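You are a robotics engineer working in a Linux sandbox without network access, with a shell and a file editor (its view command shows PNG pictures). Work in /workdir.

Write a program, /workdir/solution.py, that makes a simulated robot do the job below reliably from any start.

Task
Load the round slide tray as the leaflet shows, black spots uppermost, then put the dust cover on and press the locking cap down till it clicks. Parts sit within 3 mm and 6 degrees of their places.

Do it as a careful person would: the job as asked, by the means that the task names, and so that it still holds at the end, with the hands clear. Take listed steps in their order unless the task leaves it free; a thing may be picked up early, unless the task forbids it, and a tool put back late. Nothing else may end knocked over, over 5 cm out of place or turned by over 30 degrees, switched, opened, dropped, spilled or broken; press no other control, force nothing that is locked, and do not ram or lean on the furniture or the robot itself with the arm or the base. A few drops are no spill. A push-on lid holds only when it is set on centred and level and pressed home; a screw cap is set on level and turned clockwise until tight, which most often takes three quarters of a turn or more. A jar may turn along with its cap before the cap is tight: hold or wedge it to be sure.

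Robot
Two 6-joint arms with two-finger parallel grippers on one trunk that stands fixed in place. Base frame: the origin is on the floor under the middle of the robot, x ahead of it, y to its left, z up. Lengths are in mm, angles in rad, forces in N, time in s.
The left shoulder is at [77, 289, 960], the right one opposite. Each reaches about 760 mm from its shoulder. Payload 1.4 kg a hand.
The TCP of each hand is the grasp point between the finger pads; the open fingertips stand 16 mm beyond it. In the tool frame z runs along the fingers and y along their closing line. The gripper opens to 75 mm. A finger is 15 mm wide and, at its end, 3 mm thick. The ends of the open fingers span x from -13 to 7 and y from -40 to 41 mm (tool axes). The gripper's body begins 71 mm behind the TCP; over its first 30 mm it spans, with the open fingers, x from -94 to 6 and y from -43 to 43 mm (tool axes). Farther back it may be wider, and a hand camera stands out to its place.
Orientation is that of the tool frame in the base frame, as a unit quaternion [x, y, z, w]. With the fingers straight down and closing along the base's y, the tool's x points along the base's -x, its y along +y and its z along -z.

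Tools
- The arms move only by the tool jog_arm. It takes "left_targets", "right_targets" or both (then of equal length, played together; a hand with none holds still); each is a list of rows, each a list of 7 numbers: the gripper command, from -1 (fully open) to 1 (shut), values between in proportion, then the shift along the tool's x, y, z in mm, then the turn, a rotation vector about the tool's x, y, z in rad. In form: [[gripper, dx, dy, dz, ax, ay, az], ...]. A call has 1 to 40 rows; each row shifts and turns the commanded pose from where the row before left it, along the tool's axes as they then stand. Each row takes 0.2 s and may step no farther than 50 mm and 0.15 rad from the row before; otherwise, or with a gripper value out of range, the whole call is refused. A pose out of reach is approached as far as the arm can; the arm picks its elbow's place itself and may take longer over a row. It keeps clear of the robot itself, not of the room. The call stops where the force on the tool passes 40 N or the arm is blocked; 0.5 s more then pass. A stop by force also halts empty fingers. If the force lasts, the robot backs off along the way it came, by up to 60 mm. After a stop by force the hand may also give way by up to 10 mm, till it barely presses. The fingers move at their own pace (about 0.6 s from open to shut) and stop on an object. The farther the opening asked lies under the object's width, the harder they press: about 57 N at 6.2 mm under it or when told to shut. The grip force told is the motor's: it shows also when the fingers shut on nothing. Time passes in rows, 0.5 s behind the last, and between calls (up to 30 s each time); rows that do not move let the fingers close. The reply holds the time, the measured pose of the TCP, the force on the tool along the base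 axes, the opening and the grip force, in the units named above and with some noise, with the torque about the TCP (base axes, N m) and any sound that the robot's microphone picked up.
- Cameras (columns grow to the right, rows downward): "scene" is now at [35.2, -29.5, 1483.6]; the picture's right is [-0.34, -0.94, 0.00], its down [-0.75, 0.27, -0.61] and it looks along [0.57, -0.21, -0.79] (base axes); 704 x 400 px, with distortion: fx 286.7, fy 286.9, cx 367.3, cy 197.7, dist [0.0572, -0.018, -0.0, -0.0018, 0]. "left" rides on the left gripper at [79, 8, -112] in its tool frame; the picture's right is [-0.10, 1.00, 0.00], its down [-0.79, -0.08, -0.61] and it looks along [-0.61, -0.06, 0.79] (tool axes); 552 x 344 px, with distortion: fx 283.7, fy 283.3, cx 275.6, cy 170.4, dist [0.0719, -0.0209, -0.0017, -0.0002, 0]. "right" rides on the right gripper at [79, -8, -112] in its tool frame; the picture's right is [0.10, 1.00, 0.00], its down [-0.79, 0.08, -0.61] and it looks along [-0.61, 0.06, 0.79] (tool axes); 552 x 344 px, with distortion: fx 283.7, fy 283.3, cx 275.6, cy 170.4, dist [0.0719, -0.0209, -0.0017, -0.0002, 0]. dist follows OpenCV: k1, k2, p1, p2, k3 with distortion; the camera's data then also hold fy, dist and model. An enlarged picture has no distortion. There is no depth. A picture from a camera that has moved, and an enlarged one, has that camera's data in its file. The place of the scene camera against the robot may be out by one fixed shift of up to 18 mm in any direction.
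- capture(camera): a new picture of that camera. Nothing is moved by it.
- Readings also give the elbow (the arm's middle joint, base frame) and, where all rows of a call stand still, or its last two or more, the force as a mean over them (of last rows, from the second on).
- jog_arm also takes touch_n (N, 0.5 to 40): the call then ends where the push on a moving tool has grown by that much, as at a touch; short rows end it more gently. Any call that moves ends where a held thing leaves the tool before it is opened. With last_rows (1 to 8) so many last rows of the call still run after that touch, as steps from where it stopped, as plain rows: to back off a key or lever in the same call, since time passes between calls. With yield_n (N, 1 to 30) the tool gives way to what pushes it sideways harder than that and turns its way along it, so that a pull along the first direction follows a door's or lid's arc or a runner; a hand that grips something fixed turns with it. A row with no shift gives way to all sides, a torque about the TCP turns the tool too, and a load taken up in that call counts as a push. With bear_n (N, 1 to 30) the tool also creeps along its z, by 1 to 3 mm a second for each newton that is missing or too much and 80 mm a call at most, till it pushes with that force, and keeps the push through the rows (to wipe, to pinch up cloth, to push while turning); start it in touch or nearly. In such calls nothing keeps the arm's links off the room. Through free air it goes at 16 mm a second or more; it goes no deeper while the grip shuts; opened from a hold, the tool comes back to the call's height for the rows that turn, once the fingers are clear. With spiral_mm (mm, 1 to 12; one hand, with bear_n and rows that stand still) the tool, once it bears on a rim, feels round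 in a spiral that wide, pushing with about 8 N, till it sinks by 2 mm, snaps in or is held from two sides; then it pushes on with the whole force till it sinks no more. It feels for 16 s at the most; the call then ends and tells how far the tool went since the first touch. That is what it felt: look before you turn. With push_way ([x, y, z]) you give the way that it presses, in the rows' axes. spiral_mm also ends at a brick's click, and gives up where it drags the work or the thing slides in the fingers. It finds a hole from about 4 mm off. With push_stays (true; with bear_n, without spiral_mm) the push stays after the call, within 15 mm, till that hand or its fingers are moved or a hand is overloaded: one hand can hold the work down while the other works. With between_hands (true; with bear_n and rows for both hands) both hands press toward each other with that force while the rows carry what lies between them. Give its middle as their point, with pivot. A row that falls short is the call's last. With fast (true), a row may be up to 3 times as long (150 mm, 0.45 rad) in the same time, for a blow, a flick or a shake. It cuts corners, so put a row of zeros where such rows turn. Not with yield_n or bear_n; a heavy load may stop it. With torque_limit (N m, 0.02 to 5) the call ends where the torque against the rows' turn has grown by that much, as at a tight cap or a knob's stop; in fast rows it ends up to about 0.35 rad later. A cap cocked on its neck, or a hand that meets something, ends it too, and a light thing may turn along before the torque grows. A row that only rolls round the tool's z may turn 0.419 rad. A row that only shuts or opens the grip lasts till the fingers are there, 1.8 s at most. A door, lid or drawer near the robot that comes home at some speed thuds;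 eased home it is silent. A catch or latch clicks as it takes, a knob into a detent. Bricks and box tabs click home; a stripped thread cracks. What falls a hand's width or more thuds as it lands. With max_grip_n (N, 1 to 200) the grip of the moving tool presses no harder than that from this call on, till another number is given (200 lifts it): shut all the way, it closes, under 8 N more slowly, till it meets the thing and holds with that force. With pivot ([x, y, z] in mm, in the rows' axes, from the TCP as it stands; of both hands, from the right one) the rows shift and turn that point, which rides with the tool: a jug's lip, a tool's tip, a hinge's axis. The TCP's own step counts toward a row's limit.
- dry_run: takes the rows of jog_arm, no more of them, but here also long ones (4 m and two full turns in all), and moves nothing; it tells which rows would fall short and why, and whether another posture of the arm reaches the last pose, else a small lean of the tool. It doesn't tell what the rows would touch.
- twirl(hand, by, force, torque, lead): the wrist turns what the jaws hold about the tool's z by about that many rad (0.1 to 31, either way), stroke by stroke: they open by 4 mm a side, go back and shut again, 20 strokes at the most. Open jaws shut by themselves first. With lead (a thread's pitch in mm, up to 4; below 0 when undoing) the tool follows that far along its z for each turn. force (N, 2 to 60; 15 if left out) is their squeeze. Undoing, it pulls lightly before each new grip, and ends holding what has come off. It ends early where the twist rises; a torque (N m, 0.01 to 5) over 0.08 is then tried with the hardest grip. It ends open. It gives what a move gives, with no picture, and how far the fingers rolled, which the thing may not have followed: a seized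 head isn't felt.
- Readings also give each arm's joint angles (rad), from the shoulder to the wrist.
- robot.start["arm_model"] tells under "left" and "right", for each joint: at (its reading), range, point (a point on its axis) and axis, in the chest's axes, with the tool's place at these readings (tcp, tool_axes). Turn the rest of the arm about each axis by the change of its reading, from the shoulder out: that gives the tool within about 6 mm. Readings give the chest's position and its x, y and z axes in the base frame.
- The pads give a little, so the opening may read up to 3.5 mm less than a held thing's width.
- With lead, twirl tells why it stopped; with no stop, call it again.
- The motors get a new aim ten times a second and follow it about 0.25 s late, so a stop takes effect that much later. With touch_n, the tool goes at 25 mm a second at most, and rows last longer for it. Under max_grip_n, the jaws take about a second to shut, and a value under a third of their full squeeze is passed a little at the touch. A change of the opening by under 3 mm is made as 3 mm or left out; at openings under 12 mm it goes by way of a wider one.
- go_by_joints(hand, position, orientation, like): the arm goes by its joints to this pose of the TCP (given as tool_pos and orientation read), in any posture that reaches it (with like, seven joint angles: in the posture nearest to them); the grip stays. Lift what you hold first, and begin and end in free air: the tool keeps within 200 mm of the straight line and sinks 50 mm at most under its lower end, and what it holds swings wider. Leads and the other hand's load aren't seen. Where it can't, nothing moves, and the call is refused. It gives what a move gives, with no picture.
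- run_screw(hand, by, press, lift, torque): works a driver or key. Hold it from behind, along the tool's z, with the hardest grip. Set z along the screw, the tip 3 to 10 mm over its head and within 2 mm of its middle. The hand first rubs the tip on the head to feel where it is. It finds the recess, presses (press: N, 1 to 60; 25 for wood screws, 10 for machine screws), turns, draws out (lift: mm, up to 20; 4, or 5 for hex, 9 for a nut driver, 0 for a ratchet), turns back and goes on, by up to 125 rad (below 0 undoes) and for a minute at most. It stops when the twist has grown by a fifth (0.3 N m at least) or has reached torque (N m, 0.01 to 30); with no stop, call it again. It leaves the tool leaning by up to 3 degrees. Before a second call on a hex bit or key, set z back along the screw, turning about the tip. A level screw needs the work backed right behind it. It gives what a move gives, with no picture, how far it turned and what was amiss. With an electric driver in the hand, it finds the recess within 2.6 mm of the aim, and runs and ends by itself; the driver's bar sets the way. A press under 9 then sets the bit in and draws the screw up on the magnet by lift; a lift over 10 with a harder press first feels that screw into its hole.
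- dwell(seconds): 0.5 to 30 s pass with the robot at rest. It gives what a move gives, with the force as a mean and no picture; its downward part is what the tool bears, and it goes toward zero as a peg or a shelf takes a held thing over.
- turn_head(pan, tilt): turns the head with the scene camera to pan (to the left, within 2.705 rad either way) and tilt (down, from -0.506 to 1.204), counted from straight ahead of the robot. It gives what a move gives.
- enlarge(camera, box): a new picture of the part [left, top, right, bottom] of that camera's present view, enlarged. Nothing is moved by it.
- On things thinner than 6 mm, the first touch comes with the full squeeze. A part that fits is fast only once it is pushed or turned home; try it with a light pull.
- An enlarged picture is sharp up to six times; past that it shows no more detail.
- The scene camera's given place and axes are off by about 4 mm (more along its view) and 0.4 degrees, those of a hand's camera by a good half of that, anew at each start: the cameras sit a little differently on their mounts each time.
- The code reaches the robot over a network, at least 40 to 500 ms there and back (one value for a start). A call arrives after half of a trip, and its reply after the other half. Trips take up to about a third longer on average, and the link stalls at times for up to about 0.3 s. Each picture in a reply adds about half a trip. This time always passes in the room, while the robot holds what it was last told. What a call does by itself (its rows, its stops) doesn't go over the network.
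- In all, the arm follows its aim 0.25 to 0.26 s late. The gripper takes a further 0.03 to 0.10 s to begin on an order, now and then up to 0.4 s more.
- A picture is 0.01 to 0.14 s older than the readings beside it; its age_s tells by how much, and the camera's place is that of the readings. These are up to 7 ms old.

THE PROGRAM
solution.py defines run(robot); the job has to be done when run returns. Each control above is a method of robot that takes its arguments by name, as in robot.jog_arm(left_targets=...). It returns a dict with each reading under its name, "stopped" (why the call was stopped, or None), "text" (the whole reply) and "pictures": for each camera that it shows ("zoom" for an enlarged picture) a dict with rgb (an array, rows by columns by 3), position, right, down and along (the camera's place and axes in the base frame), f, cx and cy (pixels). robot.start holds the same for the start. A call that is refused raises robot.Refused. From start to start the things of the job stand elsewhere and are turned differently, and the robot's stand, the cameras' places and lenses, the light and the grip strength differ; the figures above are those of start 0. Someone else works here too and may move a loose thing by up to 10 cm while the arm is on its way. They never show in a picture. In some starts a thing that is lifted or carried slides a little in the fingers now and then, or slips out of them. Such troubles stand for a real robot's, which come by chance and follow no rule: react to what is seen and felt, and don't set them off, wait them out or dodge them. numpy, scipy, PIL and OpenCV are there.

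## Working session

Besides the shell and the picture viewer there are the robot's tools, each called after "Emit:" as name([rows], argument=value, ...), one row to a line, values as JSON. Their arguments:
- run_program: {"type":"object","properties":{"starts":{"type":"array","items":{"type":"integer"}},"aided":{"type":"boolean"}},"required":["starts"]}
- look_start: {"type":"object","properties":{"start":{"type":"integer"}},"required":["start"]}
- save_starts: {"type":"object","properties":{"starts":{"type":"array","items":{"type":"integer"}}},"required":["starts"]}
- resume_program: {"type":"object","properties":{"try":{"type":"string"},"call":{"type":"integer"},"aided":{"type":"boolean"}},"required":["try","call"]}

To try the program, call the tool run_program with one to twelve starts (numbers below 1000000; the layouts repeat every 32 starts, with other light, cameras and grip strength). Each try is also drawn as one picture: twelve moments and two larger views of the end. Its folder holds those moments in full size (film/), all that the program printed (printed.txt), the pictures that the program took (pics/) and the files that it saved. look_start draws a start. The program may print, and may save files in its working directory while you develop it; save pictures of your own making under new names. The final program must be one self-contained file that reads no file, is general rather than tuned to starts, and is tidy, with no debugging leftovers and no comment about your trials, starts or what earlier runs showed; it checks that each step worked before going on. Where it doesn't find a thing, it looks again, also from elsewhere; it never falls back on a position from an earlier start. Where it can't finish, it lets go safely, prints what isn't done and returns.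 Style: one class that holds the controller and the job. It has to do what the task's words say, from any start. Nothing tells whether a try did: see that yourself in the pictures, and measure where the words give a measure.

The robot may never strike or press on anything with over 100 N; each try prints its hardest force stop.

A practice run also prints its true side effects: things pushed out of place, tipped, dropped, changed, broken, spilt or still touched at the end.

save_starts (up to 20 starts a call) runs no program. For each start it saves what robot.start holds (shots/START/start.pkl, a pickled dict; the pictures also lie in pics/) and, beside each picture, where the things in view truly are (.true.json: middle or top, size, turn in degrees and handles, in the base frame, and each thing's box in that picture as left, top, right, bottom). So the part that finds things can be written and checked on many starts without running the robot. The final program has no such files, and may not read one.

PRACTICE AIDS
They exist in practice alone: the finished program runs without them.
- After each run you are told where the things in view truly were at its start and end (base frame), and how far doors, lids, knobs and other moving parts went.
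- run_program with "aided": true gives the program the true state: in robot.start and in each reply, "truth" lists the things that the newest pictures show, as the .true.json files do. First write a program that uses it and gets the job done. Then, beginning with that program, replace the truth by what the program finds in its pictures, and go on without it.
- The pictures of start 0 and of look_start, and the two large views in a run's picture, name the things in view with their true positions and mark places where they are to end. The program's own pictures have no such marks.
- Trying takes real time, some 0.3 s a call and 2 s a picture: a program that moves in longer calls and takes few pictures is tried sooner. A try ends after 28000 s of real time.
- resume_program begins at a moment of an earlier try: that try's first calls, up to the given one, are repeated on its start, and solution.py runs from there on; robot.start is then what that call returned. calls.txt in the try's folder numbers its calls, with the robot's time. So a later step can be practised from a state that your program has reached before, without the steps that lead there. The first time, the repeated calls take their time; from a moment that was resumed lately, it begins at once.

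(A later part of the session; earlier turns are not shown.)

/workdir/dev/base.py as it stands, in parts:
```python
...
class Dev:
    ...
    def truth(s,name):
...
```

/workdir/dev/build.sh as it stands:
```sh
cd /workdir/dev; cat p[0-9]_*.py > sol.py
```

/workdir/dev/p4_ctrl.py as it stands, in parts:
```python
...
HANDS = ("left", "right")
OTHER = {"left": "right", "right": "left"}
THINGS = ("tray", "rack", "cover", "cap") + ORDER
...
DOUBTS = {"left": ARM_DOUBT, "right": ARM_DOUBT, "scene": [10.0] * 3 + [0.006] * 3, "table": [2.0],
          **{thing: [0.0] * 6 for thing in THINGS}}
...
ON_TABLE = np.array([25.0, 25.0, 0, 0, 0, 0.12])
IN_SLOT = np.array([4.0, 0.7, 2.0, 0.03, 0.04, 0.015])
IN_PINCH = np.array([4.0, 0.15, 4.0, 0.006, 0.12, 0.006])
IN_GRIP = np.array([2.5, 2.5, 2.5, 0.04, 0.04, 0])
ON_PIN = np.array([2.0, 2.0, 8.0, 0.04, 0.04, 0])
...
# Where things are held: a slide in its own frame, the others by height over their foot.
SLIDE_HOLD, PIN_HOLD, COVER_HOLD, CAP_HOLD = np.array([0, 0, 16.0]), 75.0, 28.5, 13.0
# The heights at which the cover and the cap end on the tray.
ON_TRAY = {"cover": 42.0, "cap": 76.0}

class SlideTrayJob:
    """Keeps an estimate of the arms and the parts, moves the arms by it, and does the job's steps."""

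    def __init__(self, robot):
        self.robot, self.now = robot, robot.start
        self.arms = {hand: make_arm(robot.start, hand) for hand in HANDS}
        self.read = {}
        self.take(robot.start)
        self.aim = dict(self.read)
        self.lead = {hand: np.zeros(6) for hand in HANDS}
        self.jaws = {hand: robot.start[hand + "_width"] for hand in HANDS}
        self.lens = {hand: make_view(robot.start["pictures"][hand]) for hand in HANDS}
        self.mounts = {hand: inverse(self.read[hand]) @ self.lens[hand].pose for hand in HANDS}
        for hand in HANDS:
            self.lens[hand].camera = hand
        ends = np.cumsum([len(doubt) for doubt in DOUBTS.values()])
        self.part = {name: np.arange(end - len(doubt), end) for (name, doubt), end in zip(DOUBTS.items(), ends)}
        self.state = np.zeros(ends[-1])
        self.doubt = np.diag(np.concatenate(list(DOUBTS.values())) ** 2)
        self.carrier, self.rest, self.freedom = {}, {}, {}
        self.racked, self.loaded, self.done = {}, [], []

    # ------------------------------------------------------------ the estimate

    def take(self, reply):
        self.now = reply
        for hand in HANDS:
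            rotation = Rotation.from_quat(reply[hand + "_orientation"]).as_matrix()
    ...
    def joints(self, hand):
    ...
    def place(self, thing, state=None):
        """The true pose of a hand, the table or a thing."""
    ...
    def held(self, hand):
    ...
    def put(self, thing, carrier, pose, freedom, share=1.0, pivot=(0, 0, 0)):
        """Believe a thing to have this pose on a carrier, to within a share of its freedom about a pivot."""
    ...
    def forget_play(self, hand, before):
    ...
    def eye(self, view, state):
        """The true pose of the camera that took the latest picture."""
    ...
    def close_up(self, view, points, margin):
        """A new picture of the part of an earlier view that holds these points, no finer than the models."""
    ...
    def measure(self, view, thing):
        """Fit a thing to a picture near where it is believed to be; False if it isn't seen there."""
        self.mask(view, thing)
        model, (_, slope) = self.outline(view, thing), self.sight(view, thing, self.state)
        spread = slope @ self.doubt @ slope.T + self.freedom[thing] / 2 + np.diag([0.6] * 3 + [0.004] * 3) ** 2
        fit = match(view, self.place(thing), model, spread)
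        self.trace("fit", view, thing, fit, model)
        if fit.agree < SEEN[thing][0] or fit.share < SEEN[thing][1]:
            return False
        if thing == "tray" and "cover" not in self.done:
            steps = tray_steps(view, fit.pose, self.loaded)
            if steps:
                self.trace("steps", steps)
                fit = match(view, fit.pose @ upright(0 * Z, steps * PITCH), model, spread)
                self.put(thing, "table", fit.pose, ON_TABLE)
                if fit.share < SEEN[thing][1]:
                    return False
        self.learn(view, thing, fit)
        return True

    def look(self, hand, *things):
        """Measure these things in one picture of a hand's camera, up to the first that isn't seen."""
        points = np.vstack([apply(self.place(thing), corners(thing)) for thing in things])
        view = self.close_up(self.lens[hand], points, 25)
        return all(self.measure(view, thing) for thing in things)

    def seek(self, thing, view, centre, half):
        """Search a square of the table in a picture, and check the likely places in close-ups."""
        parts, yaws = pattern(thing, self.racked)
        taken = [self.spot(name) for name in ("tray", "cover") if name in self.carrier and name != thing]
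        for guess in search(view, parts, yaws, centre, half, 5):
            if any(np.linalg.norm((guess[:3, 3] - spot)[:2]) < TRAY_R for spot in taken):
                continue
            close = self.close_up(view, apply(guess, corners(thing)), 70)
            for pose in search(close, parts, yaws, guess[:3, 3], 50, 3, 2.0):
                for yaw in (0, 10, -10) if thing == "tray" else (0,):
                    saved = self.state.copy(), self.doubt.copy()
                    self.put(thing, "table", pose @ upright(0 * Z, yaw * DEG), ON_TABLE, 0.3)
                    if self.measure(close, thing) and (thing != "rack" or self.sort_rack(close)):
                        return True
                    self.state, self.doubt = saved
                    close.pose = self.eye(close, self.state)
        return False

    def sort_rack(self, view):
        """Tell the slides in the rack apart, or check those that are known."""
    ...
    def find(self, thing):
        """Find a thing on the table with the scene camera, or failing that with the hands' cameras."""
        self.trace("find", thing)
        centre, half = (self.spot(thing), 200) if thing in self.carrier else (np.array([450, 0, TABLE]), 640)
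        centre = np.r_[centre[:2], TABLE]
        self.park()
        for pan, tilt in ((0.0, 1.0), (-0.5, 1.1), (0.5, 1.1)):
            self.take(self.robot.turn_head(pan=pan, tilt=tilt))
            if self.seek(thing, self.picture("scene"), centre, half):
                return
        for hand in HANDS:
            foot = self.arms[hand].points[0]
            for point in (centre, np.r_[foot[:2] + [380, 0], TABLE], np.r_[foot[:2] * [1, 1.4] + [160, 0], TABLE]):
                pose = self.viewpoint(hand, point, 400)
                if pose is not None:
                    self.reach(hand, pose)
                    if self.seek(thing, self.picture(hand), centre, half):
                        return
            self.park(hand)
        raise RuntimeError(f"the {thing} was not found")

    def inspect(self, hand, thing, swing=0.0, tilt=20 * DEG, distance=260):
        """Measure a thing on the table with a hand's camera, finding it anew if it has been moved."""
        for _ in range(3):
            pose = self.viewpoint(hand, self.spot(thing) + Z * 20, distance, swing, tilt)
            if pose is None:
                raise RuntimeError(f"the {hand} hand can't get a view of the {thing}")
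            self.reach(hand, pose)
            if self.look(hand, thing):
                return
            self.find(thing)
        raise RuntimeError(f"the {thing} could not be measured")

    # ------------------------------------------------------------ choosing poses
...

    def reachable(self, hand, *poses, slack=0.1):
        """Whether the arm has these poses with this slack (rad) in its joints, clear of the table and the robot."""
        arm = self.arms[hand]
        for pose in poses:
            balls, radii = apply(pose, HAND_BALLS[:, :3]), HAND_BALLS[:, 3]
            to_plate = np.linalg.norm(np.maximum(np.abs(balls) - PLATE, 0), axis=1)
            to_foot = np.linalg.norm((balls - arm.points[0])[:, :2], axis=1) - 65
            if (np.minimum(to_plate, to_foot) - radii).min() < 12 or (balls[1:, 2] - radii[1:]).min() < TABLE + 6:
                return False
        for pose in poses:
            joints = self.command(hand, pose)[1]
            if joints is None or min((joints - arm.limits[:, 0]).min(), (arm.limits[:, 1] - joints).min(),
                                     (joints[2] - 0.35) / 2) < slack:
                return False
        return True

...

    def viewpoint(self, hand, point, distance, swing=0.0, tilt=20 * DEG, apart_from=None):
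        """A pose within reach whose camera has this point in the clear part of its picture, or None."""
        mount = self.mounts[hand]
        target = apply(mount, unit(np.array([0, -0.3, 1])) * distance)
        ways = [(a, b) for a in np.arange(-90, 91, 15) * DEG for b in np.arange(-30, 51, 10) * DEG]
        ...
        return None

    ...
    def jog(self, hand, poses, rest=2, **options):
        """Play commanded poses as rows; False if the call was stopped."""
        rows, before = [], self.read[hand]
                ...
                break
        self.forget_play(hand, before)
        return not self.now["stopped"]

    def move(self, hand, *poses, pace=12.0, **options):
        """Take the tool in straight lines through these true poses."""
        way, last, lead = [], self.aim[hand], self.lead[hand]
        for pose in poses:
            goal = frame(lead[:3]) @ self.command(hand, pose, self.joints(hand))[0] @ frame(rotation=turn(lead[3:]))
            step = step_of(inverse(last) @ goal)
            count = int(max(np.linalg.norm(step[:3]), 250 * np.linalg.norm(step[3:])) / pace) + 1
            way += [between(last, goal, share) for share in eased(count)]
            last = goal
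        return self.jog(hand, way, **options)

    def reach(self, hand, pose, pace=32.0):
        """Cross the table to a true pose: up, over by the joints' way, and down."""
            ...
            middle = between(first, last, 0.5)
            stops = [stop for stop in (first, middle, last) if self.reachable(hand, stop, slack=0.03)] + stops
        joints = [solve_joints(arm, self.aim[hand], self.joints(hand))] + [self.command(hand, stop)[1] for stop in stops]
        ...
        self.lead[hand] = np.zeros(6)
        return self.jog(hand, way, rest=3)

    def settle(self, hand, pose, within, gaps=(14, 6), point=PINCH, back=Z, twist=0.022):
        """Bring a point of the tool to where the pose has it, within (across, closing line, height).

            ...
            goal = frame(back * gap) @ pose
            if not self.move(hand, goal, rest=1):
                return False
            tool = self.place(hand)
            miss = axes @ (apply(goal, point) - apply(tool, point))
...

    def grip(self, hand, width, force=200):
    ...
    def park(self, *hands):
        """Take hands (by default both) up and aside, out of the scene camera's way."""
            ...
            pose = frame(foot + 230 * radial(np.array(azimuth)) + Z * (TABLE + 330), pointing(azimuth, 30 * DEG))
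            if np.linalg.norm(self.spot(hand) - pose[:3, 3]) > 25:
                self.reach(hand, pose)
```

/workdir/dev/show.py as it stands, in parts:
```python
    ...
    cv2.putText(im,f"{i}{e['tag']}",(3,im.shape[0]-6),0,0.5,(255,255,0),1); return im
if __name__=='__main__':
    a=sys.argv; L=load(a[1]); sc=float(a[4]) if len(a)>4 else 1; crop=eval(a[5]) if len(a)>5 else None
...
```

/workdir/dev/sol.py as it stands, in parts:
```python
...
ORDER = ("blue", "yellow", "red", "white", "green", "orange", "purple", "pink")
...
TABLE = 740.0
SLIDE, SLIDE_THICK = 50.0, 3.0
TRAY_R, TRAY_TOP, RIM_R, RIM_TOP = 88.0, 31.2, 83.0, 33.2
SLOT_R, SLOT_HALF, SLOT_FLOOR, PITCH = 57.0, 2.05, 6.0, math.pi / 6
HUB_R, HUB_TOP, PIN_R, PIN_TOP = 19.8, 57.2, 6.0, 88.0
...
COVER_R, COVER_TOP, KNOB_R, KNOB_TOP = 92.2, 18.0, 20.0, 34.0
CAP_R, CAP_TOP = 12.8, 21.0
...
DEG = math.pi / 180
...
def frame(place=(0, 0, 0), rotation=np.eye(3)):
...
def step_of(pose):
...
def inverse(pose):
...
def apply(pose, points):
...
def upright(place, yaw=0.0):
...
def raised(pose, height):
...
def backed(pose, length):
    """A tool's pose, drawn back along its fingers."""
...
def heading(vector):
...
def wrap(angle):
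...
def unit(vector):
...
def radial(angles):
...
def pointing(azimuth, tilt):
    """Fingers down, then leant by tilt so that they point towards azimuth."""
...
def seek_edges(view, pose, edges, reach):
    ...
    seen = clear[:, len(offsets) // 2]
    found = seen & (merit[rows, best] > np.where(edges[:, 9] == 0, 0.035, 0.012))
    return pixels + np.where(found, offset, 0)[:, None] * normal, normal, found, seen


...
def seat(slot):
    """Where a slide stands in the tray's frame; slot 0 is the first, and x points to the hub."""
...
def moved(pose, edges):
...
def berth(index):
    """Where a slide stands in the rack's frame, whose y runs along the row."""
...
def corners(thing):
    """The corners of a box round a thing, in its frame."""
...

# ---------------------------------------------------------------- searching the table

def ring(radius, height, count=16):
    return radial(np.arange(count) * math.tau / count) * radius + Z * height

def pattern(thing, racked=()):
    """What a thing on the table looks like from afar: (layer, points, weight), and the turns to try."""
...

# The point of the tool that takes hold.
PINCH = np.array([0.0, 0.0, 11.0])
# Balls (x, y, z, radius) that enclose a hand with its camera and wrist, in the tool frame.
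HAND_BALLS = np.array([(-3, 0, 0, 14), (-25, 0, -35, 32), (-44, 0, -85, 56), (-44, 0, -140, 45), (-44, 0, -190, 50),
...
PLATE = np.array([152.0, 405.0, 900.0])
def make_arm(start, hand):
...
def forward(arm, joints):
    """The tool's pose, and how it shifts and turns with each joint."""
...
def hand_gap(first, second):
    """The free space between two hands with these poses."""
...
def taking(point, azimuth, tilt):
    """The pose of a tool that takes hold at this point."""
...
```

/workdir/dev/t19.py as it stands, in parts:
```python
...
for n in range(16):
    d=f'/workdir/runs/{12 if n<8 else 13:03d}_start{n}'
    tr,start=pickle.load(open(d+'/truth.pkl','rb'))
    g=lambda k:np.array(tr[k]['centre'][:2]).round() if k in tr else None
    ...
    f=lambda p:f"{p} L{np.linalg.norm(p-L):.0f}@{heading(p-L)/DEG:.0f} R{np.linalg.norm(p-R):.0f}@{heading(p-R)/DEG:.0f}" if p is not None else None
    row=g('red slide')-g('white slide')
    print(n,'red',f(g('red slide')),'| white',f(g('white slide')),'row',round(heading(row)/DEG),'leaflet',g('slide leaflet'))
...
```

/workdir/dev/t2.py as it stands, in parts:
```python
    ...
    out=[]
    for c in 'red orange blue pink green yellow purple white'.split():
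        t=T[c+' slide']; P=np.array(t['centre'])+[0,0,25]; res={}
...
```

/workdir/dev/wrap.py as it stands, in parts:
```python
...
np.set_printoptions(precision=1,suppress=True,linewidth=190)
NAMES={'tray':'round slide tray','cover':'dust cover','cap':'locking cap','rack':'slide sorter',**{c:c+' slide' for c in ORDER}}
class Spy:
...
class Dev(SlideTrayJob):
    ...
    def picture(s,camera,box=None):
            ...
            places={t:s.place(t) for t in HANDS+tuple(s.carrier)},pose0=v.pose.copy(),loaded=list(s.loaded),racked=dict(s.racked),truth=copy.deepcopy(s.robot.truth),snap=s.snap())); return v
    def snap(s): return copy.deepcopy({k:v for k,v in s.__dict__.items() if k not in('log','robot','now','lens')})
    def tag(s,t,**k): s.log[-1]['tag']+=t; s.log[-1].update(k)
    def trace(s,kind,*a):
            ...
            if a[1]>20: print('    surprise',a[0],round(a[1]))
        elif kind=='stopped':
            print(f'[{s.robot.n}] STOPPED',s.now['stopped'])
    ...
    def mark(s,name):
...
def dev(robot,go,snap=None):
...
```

```bash
cd /workdir/dev; mkdir -p old; cp p*.py wrap.py old/; python3 - <<'E'
def sub(path,pairs):
    s=open(path).read()
    for a,b in pairs:
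        assert s.count(a)==1,(path,s.count(a),a)
        s=s.replace(a,b)
    open(path,'w').write(s)
sub('p1_geom.py',[("0.035, 0.012","0.02, 0.012")])
sub('p2_models.py',[("""

# ---------------------------------------------------------------- searching the table
""",'''

def distance_to(thing, points):
    """How far these points of its frame are from the box or the drum round a thing."""
    if thing in ("tray", "cover", "cap"):
        points = np.c_[np.linalg.norm(points[:, :2], axis=1), 0 * points[:, 1], points[:, 2]]
    return np.linalg.norm(np.maximum(np.abs(points) - corners(thing).max(0), 0), axis=1)


# ---------------------------------------------------------------- searching the table
''')])
sub('p4_ctrl.py',[
("""        self.arms = {hand: make_arm(robot.start, hand) for hand in HANDS}
        self.read = {}
""","""        self.arms = {hand: make_arm(robot.start, hand) for hand in HANDS}
        self.read, self.clicked = {}, False
"""),
("""        self.state = np.zeros(ends[-1])
        self.doubt = np.diag(np.concatenate(list(DOUBTS.values())) ** 2)
        self.carrier, self.rest, self.freedom = {}, {}, {}
        self.racked, self.loaded, self.done = {}, [], []

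    # ------------------------------------------------------------ the estimate

    def take(self, reply):
        self.now = reply
""","""        self.forget()

    # ------------------------------------------------------------ the estimate

    def forget(self):
        self.doubt = np.diag(np.concatenate(list(DOUBTS.values())) ** 2)
        self.state = np.zeros(len(self.doubt))
        self.carrier, self.rest, self.freedom, self.origin = {}, {}, {}, {}
        self.racked, self.loaded, self.astray = dict.fromkeys(range(8), "any"), [], set()

    def take(self, reply):
        self.now = reply
        self.clicked |= any(sound in str(reply.get("heard")) for sound in ("snap", "click"))
"""),
("""if thing == "tray" and "cover" not in self.done:""","""if thing == "tray" and self.carrier.get("cover", "table") == "table":"""),
('''        """Measure these things in one picture of a hand's camera, up to the first that isn't seen."""
        points = np.vstack([apply(self.place(thing), corners(thing)) for thing in things])
        view = self.close_up(self.lens[hand], points, 25)
        return all(self.measure(view, thing) for thing in things)
''','''        """Measure these things in one picture of a hand's camera; gives the first that isn't seen, if any."""
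        points = np.vstack([apply(self.place(thing), corners(thing)) for thing in things])
        view = self.close_up(self.lens[hand], points, 25)
        return next((thing for thing in things if not self.measure(view, thing)), None)

    def check(self, hand, *things):
        """Look at these things, and break off the step if one that isn't in a hand has gone."""
        missing = self.look(hand, *things)
        if missing and self.carrier[missing] not in HANDS:
            self.astray.add(missing)
            raise InterruptedError(f"the {name_of(missing)} is not where it was")
'''),
('''        """Search a square of the table in a picture, and check the likely places in close-ups."""
        parts, yaws = pattern(thing, self.racked)
''','''        """Search a square of the table in a picture and check the likely places in close-ups.

        Gives the thing's place by that camera's own data, or None.
        """
        parts, yaws = pattern(thing, self.racked)
        if thing == "tray" and thing in self.carrier:
            yaws = [heading(self.place(thing)[:3, 0])]
'''),
("""                    if self.measure(close, thing) and (thing != "rack" or self.sort_rack(close)):
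                        return True
                    self.state, self.doubt = saved
                    close.pose = self.eye(close, self.state)
        return False
""","""                    if self.measure(close, thing) and (thing != "rack" or self.sort_rack(close)):
                        self.astray.discard(thing)
                        return apply(close.read @ inverse(close.pose), self.spot(thing))
                    self.state, self.doubt, self.rest, self.carrier = saved
                    close.pose = self.eye(close, self.state)
        return None
"""),
("saved = self.state.copy(), self.doubt.copy()","saved = self.state.copy(), self.doubt.copy(), dict(self.rest), dict(self.carrier)"),
("""            if self.seek(thing, self.picture("scene"), centre, half):
                return
""","""            spot = self.seek(thing, self.picture("scene"), centre, half)
            if spot is not None:
                return spot
"""),
("""                    if self.seek(thing, self.picture(hand), centre, half):
                        return
            self.park(hand)
        raise RuntimeError(f"the {thing} was not found")
""","""                    spot = self.seek(thing, self.picture(hand), centre, half)
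                    if spot is not None:
                        return spot
            self.park(hand)
        raise RuntimeError(f"the {name_of(thing)} was not found")
"""),
('''        """Measure a thing on the table with a hand's camera, finding it anew if it has been moved."""
        for _ in range(3):
            pose = self.viewpoint(hand, self.spot(thing) + Z * 20, distance, swing, tilt)
            if pose is None:
                raise RuntimeError(f"the {hand} hand can't get a view of the {thing}")
            self.reach(hand, pose)
            if self.look(hand, thing):
                return
            self.find(thing)
        raise RuntimeError(f"the {thing} could not be measured")
''','''        """Take a hand's camera to a thing on the table, if it can get a view of it, and check it."""
        pose = self.viewpoint(hand, self.spot(thing) + Z * 20, distance, swing, tilt)
        if pose is not None:
            self.reach(hand, pose)
            self.check(hand, thing)
'''),
('''    def reachable(self, hand, *poses, slack=0.1):
        """Whether the arm has these poses with this slack (rad) in its joints, clear of the table and the robot."""
''','''    def room(self, points, but=None):
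        """How far each of these points is from the things on the table."""
        things = [thing for thing, carrier in self.carrier.items() if carrier == "table" and thing != but]
        return np.min([distance_to(thing, apply(inverse(self.place(thing)), points)) for thing in things]
                      + [np.full(len(points), np.inf)], axis=0)

    def reachable(self, hand, *poses, slack=0.1, bend=0.55):
        """Whether the arm has these poses clear of everything, with this slack in its joints and bend in its elbow."""
'''),
("""            if (np.minimum(to_plate, to_foot) - radii).min() < 12 or (balls[1:, 2] - radii[1:]).min() < TABLE + 6:
                return False
""","""            to_things = np.minimum(balls[2:, 2] - TABLE, self.room(balls[2:]))
            if (np.minimum(to_plate, to_foot) - radii).min() < 12 or (to_things - radii[2:]).min() < 6:
                return False
"""),
("""            if joints is None or min((joints - arm.limits[:, 0]).min(), (arm.limits[:, 1] - joints).min(),
                                     (joints[2] - 0.35) / 2) < slack:
""","""            if joints is None or joints[2] < bend or np.r_[joints - arm.limits[:, 0], arm.limits[:, 1] - joints].min() < slack:
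"""),
('''        """Play commanded poses as rows; False if the call was stopped."""''','''        """Play commanded poses as rows; breaks off the step if the arm is stopped or a load is lost."""'''),
("""        self.forget_play(hand, before)
        return not self.now["stopped"]
""","""        self.forget_play(hand, before)
        for side in HANDS:
            load = self.held(side)
            if load and self.now[side + "_width"] < (0.8 if load in ORDER else 10):
                self.put(load, "table", self.place(load), ON_TABLE)
                self.astray.add(load)
                raise InterruptedError(f"the {name_of(load)} slipped out of the {side} hand")
        if self.now["stopped"]:
            raise InterruptedError(f"the {hand} arm was stopped: {self.now['stopped']}")
"""),
("        return self.jog(hand, way, **options)","        self.jog(hand, way, **options)"),
("self.reachable(hand, stop, slack=0.03)","self.reachable(hand, stop, slack=0.03, bend=0.4)"),
("""        return self.jog(hand, way, rest=3)""","""        self.jog(hand, way, rest=3)"""),
("""            if not self.move(hand, goal, rest=1):
                return False
""","""            self.move(hand, goal, rest=1)
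"""),
("""class SlideTrayJob:""",'''def name_of(thing):
    return thing + " slide" if thing in ORDER else thing


class SlideTrayJob:'''),
])
E
cat > p5_job.py <<'E'
    def withdraw(self):
        """Get clear after a mishap: a hand without a load opens, and a low hand rises."""
        for hand in HANDS:
            if self.spot(hand)[2] < TABLE + 135:
                if not self.held(hand):
                    self.grip(hand, min(self.now[hand + "_width"] + 10, 75))
                self.move(hand, raised(self.place(hand), 65))

    # ------------------------------------------------------------ holding things

    def close_on(self, hand, thing, grasp, width, within):
        """Go along the fingers to a grasp and shut them; breaks off unless they meet a thing of this width."""
        self.settle(hand, grasp, within, (22, 8), back=-grasp[:3, 2])
        read = self.grip(hand, 0)
        self.trace("gripped", thing, read)
        if not max(width - 5, 0.8) < read < width + 3:
            self.astray.add(thing if self.carrier[thing] == "table" else self.carrier[thing])
            raise InterruptedError(f"the {hand} hand missed the {name_of(thing)}")

    def carrying(self, thing, pose):
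        """The pose of the tool that brings a held thing to this pose."""
        return pose @ inverse(self.place(thing)) @ self.place(self.carrier[thing])

    def bring(self, thing, pose, within, gaps, point):
        """Lower a held thing till this point of it is within tolerances of where the pose has it."""
        goal = self.carrying(thing, pose)
        return self.settle(self.carrier[thing], goal, within, gaps, apply(inverse(goal) @ pose, point))

    def watch(self, hand, *things):
        """Measure things with the free hand's camera, as nearly along the working hand's closing line as it can."""
        other, point = OTHER[hand], self.spot(things[-1])
        swing = np.clip(wrap(2 * (heading(self.place(hand)[:3, 1]) - self.bearing(other, point))) / 2, -0.6, 0.6)
        for distance in (400, 470, 540):
            pose = self.viewpoint(other, point, distance, swing, 25 * DEG, self.place(hand))
            if pose is not None:
                if np.linalg.norm(self.spot(other) - pose[:3, 3]) > 45 or hand_gap(self.place(other), self.place(hand)) < 85:
                    self.reach(other, pose)
                self.look(other, *things)
                return
        self.trace("no watcher")

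    def lead_in(self, thing, base, target, mouth, point, within):
        """Carry a held thing over its target pose on a base, and lower it there.

        At the height mouth over the target, this point of the thing is about to enter its slot or
        meet the pin. If the thing is held up there, it is lifted and aimed again.
        """
        hand, shift = self.carrier[thing], np.zeros(2)

        def over(height, shift=(0, 0)):
            return self.place(base) @ target @ frame([*shift, height])

        def miss(height):
            return apply(inverse(over(height)) @ self.place(thing), point) - point

        self.reach(hand, self.carrying(thing, over(mouth + 60)))
        self.check(hand, base, thing)
        for attempt in range(8):
            if attempt % 2 == 0:
                self.bring(thing, over(mouth + 16), (9, 9, 9), (12,), point)
                self.watch(hand, base, thing)
                self.check(hand, base, thing)
            self.bring(thing, over(mouth + 5, shift), (*within, 4.0), (5,), point)
            self.move(hand, self.carrying(thing, over(mouth - 13, shift)), pace=5)
            self.trace("entered", miss(mouth - 13))
            if miss(mouth - 13)[2] < 7:
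                self.bring(thing, over(-0.5), (3, 3, 1.5 if thing in ORDER else 4), (), point)
                self.check(hand, base, thing)
                self.trace("down", miss(0))
                if np.all(np.abs(miss(0)) < (4.5, 4, 9)):
                    return
                raise InterruptedError(f"the {name_of(thing)} did not go into its place")
            shift = np.clip(shift / 2 - 0.4 * miss(mouth - 13)[:2], -1.5, 1.5)
            self.move(hand, self.carrying(thing, over(mouth + 25)))
        raise InterruptedError(f"the {name_of(thing)} is held up over its place")

    def release(self, thing, base, target, width, freedom):
        """Let go of a thing, back off, and give its step from the target as the cameras see it."""
        hand = self.carrier[thing]
        self.put(thing, base, self.place(base) @ target, freedom, 0.5)
        self.grip(hand, width)
        self.move(hand, backed(self.place(hand), 55))
        self.check(hand, base, thing)
        self.watch(hand, base, thing)
        return self.offset(thing, base, target)

    def offset(self, thing, base, target):
        return step_of(inverse(self.place(base) @ target) @ self.place(thing))

    # ------------------------------------------------------------ the tray

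    def survey(self):
        """Learn the arms' errors from views of the tray, which must stay put meanwhile, and find all parts."""
        self.forget()
        before = self.find("tray")
        for hand in HANDS:
            for swing, tilt in ((0, 15), (40, 20), (-40, 30)):
                self.inspect(hand, "tray", swing * DEG, tilt * DEG)
            self.park(hand)
        if np.linalg.norm(self.find("tray") - before) > 8:
            raise InterruptedError("the tray was moved")
        for thing in ("rack", "cover", "cap"):
            self.find(thing)

    def pin_arc(self, hand, stroke, tilt):
        """The poses of a tool that turns the tray by its pin."""
        point = self.spot("tray") + Z * PIN_HOLD
        return [taking(point, self.bearing(hand, point) + swing, tilt) for swing in np.linspace(-stroke / 2, stroke / 2, 9)]

    def plan_turn(self, angle):
        """The hand, stroke and tilt for as much of this turn as an arm can make with a well bent elbow."""
        for most, bend in ((1.7, 1.0), (1.1, 1.0), (0.6, 1.0), (0.6, 0.7)):
            for tilt in np.arange(15, 66, 10) * DEG:
                for hand in sorted(HANDS, key=lambda hand: self.distance(hand, "tray")):
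                    poses = self.pin_arc(hand, np.clip(angle, -most, most), tilt)
                    if self.reachable(hand, *poses[::2], backed(poses[0], 80), backed(poses[-1], 60), bend=bend):
                        return hand, np.clip(angle, -most, most), tilt
        raise RuntimeError("no arm can turn the tray")

    def turn_tray(self, angle):
        """Lift the tray a little by its pin and turn it, by as much of this angle as one stroke allows."""
        hand, stroke, tilt = self.plan_turn(angle)
        self.trace("turn", hand, stroke / DEG, tilt / DEG)
        self.park(OTHER[hand])
        self.grip(hand, 40)
        self.reach(hand, backed(self.pin_arc(hand, stroke, tilt)[0], 80))
        self.check(hand, "tray")
        poses = self.pin_arc(hand, stroke, tilt)
        self.close_on(hand, "tray", poses[0], 2 * PIN_R, (2, 2, 2.5))
        before, lead = self.place(hand), self.lead[hand]
        self.astray.add("tray")
        self.lead[hand] = lead + np.r_[7 * radial(np.array(self.bearing(hand, before[:3, 3]))) + 15 * Z, 0, 0, 0]
        self.settle(hand, raised(poses[0], 5), (4, 4, 2.5), (), twist=0.1)
        self.move(hand, *(raised(pose, 5) for pose in poses[1:]), pace=30)
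        self.trace("rise", apply(self.place(hand), PINCH) - apply(before, PINCH))
        self.move(hand, raised(poses[-1], -4), pace=6)
        self.lead[hand] = lead
        self.move(hand, poses[-1])
        self.trace("rise", apply(self.place(hand), PINCH) - apply(before, PINCH))
        self.put("tray", "table", self.place(hand) @ inverse(before) @ self.place("tray"), ON_TABLE, 0.4)
        self.astray.discard("tray")
        self.grip(hand, 40)
        self.move(hand, backed(self.place(hand), 60))
        self.inspect(hand, "tray", stroke / 2)

    # ------------------------------------------------------------ the slides

    def facings(self, hand, tilt, bend):
        """The swings, from the line of the arm, at which it can set a slide into the tray."""
        tray, swings = self.spot("tray"), []
        for swing in np.arange(-40, 41, 10) * DEG:
            azimuth = self.bearing(hand, tray) + swing
            pose = taking(apply(upright(tray, azimuth + math.pi) @ seat(0), SLIDE_HOLD), azimuth, tilt)
            if self.reachable(hand, pose, raised(pose, 90), bend=bend):
                swings.append(swing)
        return swings

    def slide_grasp(self, hand, colour, tilt):
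        """The tool's pose at a standing slide, pointing along it and away from the arm."""
        pose, bearing = self.place(colour), self.bearing(hand, self.spot(colour))
        return taking(apply(pose, SLIDE_HOLD), bearing + wrap(2 * (heading(pose[:3, 0]) - bearing)) / 2, tilt)

    def turn_for(self, hand, slot, swings):
        """By how much the tray must be turned for this slot to face the hand at one of these swings."""
        swing = wrap(heading((self.place("tray") @ seat(slot))[:3, 0]) - self.bearing(hand, self.spot("tray")))
        return 0.0 if np.abs(np.array(swings) - swing).min() < 0.09 else wrap(swings[-1 - (len(swings) > 2)] - swing)

    def plan_slide(self, slot):
        """The hand and tilt that best suit a slot's slide, and by how much the tray must first be turned."""
        colour, ways = ORDER[slot], []
        for bend, least in ((0.8, 4), (0.55, 3), (0.45, 1)):
            for hand in HANDS:
                for tilt in np.arange(10, 66, 5) * DEG:
                    grasp = self.slide_grasp(hand, colour, tilt)
                    if self.reachable(hand, grasp, backed(grasp, 55), raised(grasp, 70), bend=bend):
                        swings = self.facings(hand, tilt, bend)
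                        if len(swings) >= least:
                            angle = self.turn_for(hand, slot, swings)
                            askew = abs(wrap(heading(grasp[:3, 2]) - self.bearing(hand, grasp[:3, 3])))
                            cost = abs(tilt - 25 * DEG) + 0.3 * askew - 0.04 * len(swings) + 0.15 * bool(angle)
                            ways.append((cost, hand, tilt, angle))
            if ways:
                return min(ways)[1:]
        raise RuntimeError(f"no arm can take the {colour} slide to the tray")

    def pick_slide(self, hand, colour, tilt):
        """Pinch a standing slide near its top and lift it out."""
        base = self.carrier[colour]
        self.park(OTHER[hand])
        self.grip(hand, 24 if base == "rack" else 14)
        self.reach(hand, backed(self.slide_grasp(hand, colour, tilt), 55))
        self.check(hand, base, colour)
        grasp = self.slide_grasp(hand, colour, tilt)
        self.close_on(hand, colour, grasp, SLIDE_THICK, (2.0, 1.0, 2.0))
        self.check(hand, base)
        tool = self.place(hand)
        local = inverse(tool) @ self.place(colour)
        if np.linalg.norm(apply(local, SLIDE_HOLD) - PINCH) > 9:
            raise InterruptedError(f"the {hand} hand is not where the {colour} slide is")
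        up = unit(local[:3, 2] * [1, 0, 1])
        self.origin[colour] = base, inverse(self.place(base)) @ self.place(colour)
        self.put(colour, hand, tool @ frame(local[:3, 3] * [1, 0, 1], np.c_[np.cross(Y, up), Y, up]), IN_PINCH, 0.3, SLIDE_HOLD)
        self.racked = {index: other for index, other in self.racked.items() if other != colour}
        self.loaded = [slot for slot in self.loaded if ORDER[slot] != colour]
        self.move(hand, raised(grasp, 25), raised(grasp, 70))

    def insert_slide(self, slot):
        """Lower the held slide into its slot, a little toward the outer wall, and let go of it."""
        colour = ORDER[slot]
        target = seat(slot) @ upright(0 * Z, math.pi * ((inverse(self.place(self.carrier[colour])) @ self.place(colour))[1, 1] < 0))
        self.lead_in(colour, "tray", frame(-0.4 * seat(slot)[:3, 0]) @ target, RIM_TOP - SLOT_FLOOR, -Z * SLIDE / 2, (1.0, 0.7))
        self.loaded.append(slot)
        miss = self.release(colour, "tray", target, 13, IN_SLOT)
        self.trace("seated", colour, miss[:3], miss[3:] / DEG)

    def seated(self, slot):
        if slot not in self.loaded:
            return False
        miss = inverse(self.place("tray") @ seat(slot)) @ self.place(ORDER[slot])
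        return np.linalg.norm(miss[:3, 3]) < 2.5 and miss[2, 2] > math.cos(5 * DEG)

    def load(self, slot):
        """Do what this slot's slide needs next, until it is seen to sit in it."""
        colour = ORDER[slot]
        for _ in range(12):
            if self.seated(slot):
                return
            if self.carrier[colour] in HANDS:
                self.insert_slide(slot)
                continue
            hand, tilt, angle = self.plan_slide(slot)
            self.trace("plan", colour, hand, tilt / DEG, angle / DEG)
            if angle:
                self.turn_tray(angle)
            else:
                self.pick_slide(hand, colour, tilt)
        raise RuntimeError(f"the {colour} slide could not be seated")

    # ------------------------------------------------------------ the cover and the cap

    def round_grasp(self, hand, thing, spot, tilt, bend, opening=0.0):
        """The least swung pose at which the tool can hold a round thing that stands at this spot, or None."""
        point = spot + Z * HOLDS[thing]
        for swing in sorted(np.arange(-90, 91, 15) * DEG, key=abs):
            pose = taking(point, self.bearing(hand, point) + swing, tilt)
            fingers = apply(pose, [(x, side * (opening / 2 + 6), 8) for x in (0, -20) for side in (1, -1)])
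            if (not opening or self.room(fingers, thing).min() > 10) and self.reachable(
                    hand, pose, backed(pose, 50), raised(pose, 70), bend=bend):
                return pose
        return None

    def plan_round(self, thing):
        """The hand and tilt that best suit taking a round thing to the pin, or None."""
        for bend in (0.8, 0.55):
            for tilt in sorted(np.arange(-30, 56, 5) * DEG, key=lambda tilt: abs(tilt - 16 * DEG)):
                for hand in sorted(HANDS, key=lambda hand: self.distance(hand, thing)):
                    if max(self.distance(hand, thing), self.distance(hand, "tray")) < 760 and all(
                            self.round_grasp(hand, thing, spot, tilt, bend, opening) is not None for spot, opening in
                            ((self.spot(thing), WIDTHS[thing] + 26), (self.spot("tray") + Z * ON_TRAY[thing], 0))):
                        return hand, tilt
        return None

    def drag_cover(self):
        """Draw a cover whose knob is out of reach nearer, with the fingertips on its top."""
        hand = min(HANDS, key=lambda hand: self.distance(hand, "cover"))
        self.park(OTHER[hand])
        self.grip(hand, 12)
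        self.inspect(hand, "cover", 0, 40 * DEG)
        spot, bearing = self.spot("cover"), self.bearing(hand, self.spot("cover"))
        ways = [-length * radial(np.array(bearing + swing * DEG)) for length in (100, 70, 40) for swing in (0, 15, -15, 30, -30)]
        way = next((way for way in ways if self.room(np.array([spot + way]), "cover")[0] > COVER_R + 12), None)
        if way is not None:
            for tilt in np.arange(30, 61, 5) * DEG:
                touch = frame(spot + 74 * unit(way) + Z * COVER_TOP, pointing(bearing, tilt)) @ frame(-FINGERTIP)
                if self.reachable(hand, touch, raised(touch, 40), frame(way) @ touch, bend=0.85 - 0.3 * tilt):
                    self.trace("drag", hand, tilt / DEG, way)
                    self.reach(hand, raised(touch, 40))
                    self.settle(hand, raised(touch, 3), (3, 3, 3), (15,), FINGERTIP)
                    self.astray.add("cover")
                    self.move(hand, raised(touch, -14), pace=6)
                    self.trace("pressing", apply(self.place(hand), FINGERTIP) - spot, self.now[hand + "_wrist_force"])
                    self.move(hand, frame(way) @ raised(touch, -14), pace=8)
                    self.trace("pressing", apply(self.place(hand), FINGERTIP) - spot, self.now[hand + "_wrist_force"])
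                    self.move(hand, frame(way) @ raised(touch, 50))
                    self.find("cover")
                    self.trace("dragged", self.spot("cover") - spot)
                    return
        raise RuntimeError("no arm can reach the cover")

    def pick_round(self, hand, thing, tilt):
        """Grip the cover by its knob or the cap by its sides, and lift it clear of the robot."""
        hold, width = HOLDS[thing], WIDTHS[thing]
        self.park(OTHER[hand])
        self.grip(hand, width + 26)
        azimuth = heading(self.round_grasp(hand, thing, self.spot(thing), tilt, 0.55, width + 26)[:3, 1]) - math.pi / 2
        self.inspect(hand, thing, wrap(azimuth - self.bearing(hand, self.spot(thing))), tilt, 230)
        grasp = taking(self.spot(thing) + Z * hold, azimuth, tilt)
        if not self.reachable(hand, grasp, slack=0.05, bend=0.45):
            raise InterruptedError(f"the {thing} must be taken in another way")
        self.reach(hand, backed(grasp, 50))
        self.check(hand, thing)
        grasp = taking(self.spot(thing) + Z * hold, azimuth, tilt)
        self.close_on(hand, thing, grasp, width, (1.5, 1.5, 1.5))
        pose = self.place(thing)
        self.origin[thing] = "table", inverse(self.place("table")) @ pose
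        aside = apply(inverse(self.place(hand)), apply(pose, Z * hold))[1]
        self.put(thing, hand, frame(-aside * self.place(hand)[:3, 1]) @ pose, IN_GRIP, 0.4, Z * hold)
        self.move(hand, raised(grasp, 65))
        away = (pose[:3, 3] - np.clip(pose[:3, 3], -PLATE, PLATE)) * [1, 1, 0]
        short = corners(thing)[-1, 0] + 25 - np.linalg.norm(away)
        if short > 0:
            self.move(hand, frame(short * unit(away + 0.01 * X)) @ raised(grasp, 65))

    def set_on_pin(self, thing, mouth):
        """Take the cover or the cap, unless it is in a hand already, and lower it over the pin; gives its target."""
        if self.carrier[thing] not in HANDS:
            for _ in range(4):
                plan = self.plan_round(thing)
                if plan or thing != "cover":
                    break
                self.drag_cover()
            if not plan:
                raise RuntimeError(f"no arm can take the {thing} to the tray")
            self.trace("plan", thing, plan[0], plan[1] / DEG)
            self.pick_round(plan[0], thing, plan[1])
        hand, spot = self.carrier[thing], self.spot("tray") + Z * ON_TRAY[thing]
        tool = self.place(hand)
        tilt = math.atan2(-tool[2, 0], -tool[2, 2])
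        goal = self.round_grasp(hand, thing, spot, tilt, 0.4)
        if goal is None:
            raise RuntimeError(f"the {hand} arm can't take the {thing} to the tray")
        yaw = heading(self.place(thing)[:3, 0]) + heading(goal[:3, 1]) - heading(tool[:3, 1])
        target = inverse(self.place("tray")) @ upright(spot, yaw)
        self.lead_in(thing, "tray", target, mouth - ON_TRAY[thing], Z * 10, (1.0, 1.0))
        return target

    def fit_cover(self):
        if self.carrier["cover"] != "tray":
            target = self.set_on_pin("cover", PIN_TOP - 16)
            miss = self.release("cover", "tray", target, 66, ON_PIN)
            self.trace("cover at", miss[:3], miss[3:] / DEG)

    def lock_cap(self):
        self.clicked = False
        target = self.set_on_pin("cap", PIN_TOP)
        hand = self.carrier["cap"]
        for depth in range(12, 100, 12):
            if self.clicked or self.now[hand + "_wrist_force"][2] > 30:
                break
            self.move(hand, self.carrying("cap", raised(self.place("tray") @ target, -depth)))
            self.trace("press", depth, self.now[hand + "_wrist_force"], self.offset("cap", "tray", target)[:3])
        self.move(hand, self.carrying("cap", raised(self.place("tray") @ target, 1)))
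        if not self.clicked:
            raise InterruptedError("the cap did not click")
        miss = self.release("cap", "tray", target, 52, ON_PIN)
        self.trace("cap at", miss[:3], miss[3:] / DEG)

    # ------------------------------------------------------------ the job

    def persist(self, step, *details):
        """Do a step; after a mishap get clear, find what has gone astray and go on from there."""
        for attempt in range(8):
            try:
                if attempt:
                    self.withdraw()
                for thing in [thing for thing in THINGS if thing in self.astray and step != self.survey]:
                    self.find(thing)
                return step(*details)
            except InterruptedError as mishap:
                self.trace("MISHAP", mishap)
                print(f"Mishap: {mishap}.")
        raise RuntimeError("too many mishaps")

    def work(self):
        self.persist(self.survey)
        for slot in range(len(ORDER)):
            self.persist(self.load, slot)
        self.persist(self.fit_cover)
        self.persist(self.lock_cap)
        self.persist(self.park)
E
python3 - <<'E'
def sub(path,pairs):
    s=open(path).read()
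    for a,b in pairs:
        assert s.count(a)==1,(path,s.count(a),a)
        s=s.replace(a,b)
    open(path,'w').write(s)
sub('/workdir/dev/p4_ctrl.py',[
("""SLIDE_HOLD, PIN_HOLD, COVER_HOLD, CAP_HOLD = np.array([0, 0, 16.0]), 75.0, 28.5, 13.0
""","""SLIDE_HOLD, PIN_HOLD = np.array([0, 0, 16.0]), 75.0
HOLDS, WIDTHS = {"cover": 28.5, "cap": 13.0}, {"cover": 2 * KNOB_R, "cap": 2 * CAP_R}
"""),
("""    def viewpoint(self""","""    def distance(self, hand, thing):
        return np.linalg.norm((self.spot(thing) - self.arms[hand].points[0])[:2])

    def viewpoint(self"""),
("""                self.reach(hand, pose)
""" if False else """            if np.linalg.norm(self.spot(hand) - pose[:3, 3]) > 25:
                self.reach(hand, pose)
""","""            if np.linalg.norm(self.spot(hand) - pose[:3, 3]) > 25:
                self.reach(hand, pose)

"""),
])
sub('/workdir/dev/p3_arm.py',[("""# The point of the tool that takes hold.
PINCH = np.array([0.0, 0.0, 11.0])
""","""# The point of the tool that takes hold, and the one that meets a top first when it leans forward.
PINCH, FINGERTIP = np.array([0.0, 0.0, 11.0]), np.array([6.0, 0.0, 16.0])
""")])
sub('/workdir/dev/wrap.py',[("""        elif kind=='stopped':""","""        elif kind=='MISHAP':
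            print(f"[{s.robot.n}] t={s.now['clock']} MISHAP",*a); s.mark('mishap')
            for c in ('left','right','scene'): s.picture(c)
        elif kind=='stopped':"""),
("""if k not in('log','robot','now','lens')""","""if k not in('log','robot','now','lens','jog')""")])
E
sh build.sh; cat > t22.py <<'E'
import pickle,numpy as np,time,sys
from sol import *
class R: pass
def job(n):
    d=f'/workdir/runs/{12 if n<8 else 13:03d}_start{n}'
    tr,start=pickle.load(open(d+'/truth.pkl','rb')); r=R(); r.start=start; j=SlideTrayJob(r)
    for k,name in (('tray','round slide tray'),('cover','dust cover'),('cap','locking cap')):
        j.put(k,'table',upright(tr[name]['centre'],(tr[name]['yaw']-90)*DEG),ON_TABLE)
    a,b=np.array(tr['red slide']['centre']),np.array(tr['white slide']['centre'])
    j.put('rack','table',upright((a+b)/2,heading(a-b)+np.pi/2),ON_TABLE)
    for i,c in enumerate('red orange blue pink green yellow purple white'.split()):
        j.racked[i]=c; j.put(c,'rack',j.place('rack')@berth(i),IN_SLOT)
    return j
if __name__=='__main__':
  for n in range(16):
    j=job(n); t=time.time(); out=[]
    for th in ('cover','cap'):
        p=j.plan_round(th); out.append(p and (p[0][0],round(p[1]/DEG)))
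    for a in (3,-3):
        p=j.plan_turn(a); out.append((p[0][0],round(p[1]/DEG),round(p[2]/DEG)))
    sl=[]
    for s in range(8):
        try: p=j.plan_slide(s); sl.append(p[0][0]+str(round(p[1]/DEG)))
        except RuntimeError: sl.append('--')
    print(n,out,*sl,round(time.time()-t,1))
E
python3 t22.py
```

```text
0 [None, ('r', 40), ('r', 97, 55), ('r', -97, 55)] r30 r30 r30 r30 r30 r30 r30 r30 10.3
1 [('r', 55), ('r', 30), ('r', 97, 35), ('r', -97, 35)] r25 r25 r25 r20 r25 r25 r20 r25 7.2
2 [('r', 20), ('r', 25), ('r', 97, 35), ('r', -97, 35)] l25 l25 l25 l25 l25 l25 l25 l25 3.9
3 [('r', 15), ('r', 15), ('r', 97, 15), ('r', -97, 15)] l25 l25 l25 l25 l25 l25 l25 l25 4.1
4 [('r', 15), ('r', 15), ('r', 97, 15), ('r', -97, 15)] l35 l30 l30 l30 l30 l30 l30 l30 3.9
5 [('r', 15), ('r', 30), ('r', 97, 15), ('r', -97, 15)] l25 l25 l30 l25 l30 l25 l25 l25 4.3
6 [None, ('r', 40), ('r', 97, 55), ('r', -97, 55)] r30 r30 r30 r35 r30 r30 r35 r30 9.8
7 [('r', 15), ('r', 15), ('r', 97, 15), ('r', -97, 15)] r35 l30 r30 l40 l30 r35 l30 r40 5.0
8 [('r', 15), ('r', 45), ('r', 97, 15), ('r', -97, 15)] r35 l35 r30 l35 r40 r35 l35 r40 6.9
9 [('r', 20), ('r', 20), ('r', 97, 25), ('r', -97, 25)] l50 l45 l45 l45 l45 l45 l45 l45 4.7
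10 [('r', 15), ('r', 20), ('r', 97, 15), ('r', -97, 15)] l25 l25 l25 l25 l25 l25 l25 l25 4.1
11 [('r', 20), ('r', 20), ('r', 97, 25), ('r', -97, 25)] l40 l40 l40 l40 l40 l40 l50 l40 3.8
12 [('r', 15), ('r', 15), ('r', 97, 25), ('r', -97, 25)] r50 l35 r50 l35 l35 r50 l35 l35 3.9
13 [('r', 15), ('r', 15), ('r', 97, 15), ('r', -97, 15)] l25 l25 r30 l25 l25 r35 l25 l25 3.7
14 [('r', 15), ('r', 15), ('r', 97, 15), ('r', -97, 15)] l25 l25 l25 l25 l25 l25 l25 l25 3.7
15 [('r', 5), ('r', 15), ('r', 97, 15), ('r', -97, 15)] l35 l40 l35 l60 l35 l30 l50 l30 2.6
```

```bash
cd /workdir/dev; cat > sub.py <<'E'
def sub(path,*pairs):
    path='/workdir/dev/'+path; s=open(path).read()
    for a,b in pairs:
        assert s.count(a)==1,(path,s.count(a),a)
        s=s.replace(a,b)
    open(path,'w').write(s)
E
python3 - <<'E'
from sub import sub
sub('p5_job.py',
("""        target = seat(slot) @ upright(0 * Z, math.pi * ((inverse(self.place(self.carrier[colour])) @ self.place(colour))[1, 1] < 0))
        self.lead_in(colour, "tray", frame(-0.4 * seat(slot)[:3, 0]) @ target, RIM_TOP - SLOT_FLOOR, -Z * SLIDE / 2, (1.0, 0.7))
        self.loaded.append(slot)
        miss = self.release(colour, "tray", target, 13, IN_SLOT)
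""","""        self.lead_in(colour, "tray", seat(slot) @ frame(-0.4 * X), RIM_TOP - SLOT_FLOOR, -Z * SLIDE / 2, (1.0, 0.7))
        self.loaded.append(slot)
        miss = self.release(colour, "tray", seat(slot), 13, IN_SLOT)
"""),
("""            for _ in range(4):
                plan = self.plan_round(thing)
                if plan or thing != "cover":
                    break
                self.drag_cover()
            if not plan:
""","""            plan = self.plan_round(thing)
            if not plan:
"""),
("""        if self.carrier["cover"] != "tray":
            target""","""        for _ in range(3):
            if self.carrier["cover"] == "table" and min(self.distance(hand, "cover") for hand in HANDS) > 660:
                self.drag_cover()
        if self.carrier["cover"] != "tray":
            target"""),
("""                    return
        raise RuntimeError("no arm can reach the cover")
""","""                    return
"""))
E
sh build.sh; cat > ../solution.py <<'E'
import sys; sys.path.insert(0,'/workdir/dev')
from wrap import *
def run(robot): dev(robot,lambda j: j.work())
E
cp ../solution.py full.py
cat > sm.sh <<'E'
# short summary of traces
for d in /workdir/runs/$(printf %03d $1)_start${2:-*}; do echo "== $d"; awk '/STOPPED|TEXT|Error|cpu|steps|MISHAP|cap at|cover at|no watcher|drag|pressing/{print} /share=/{split($5,a,"="); if(a[2]<0.55 && $2!="scene")print} /entered/{split($0,a,"["); n=split(a[3],b," "); if(b[n]+0>7)print}' $d/trace.txt | grep -v "^\[[0-9]\]\|^\[1[01]\]\|heard: snap$" | cut -c1-${3:-170}; done
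E
```

```text
(no output)
```

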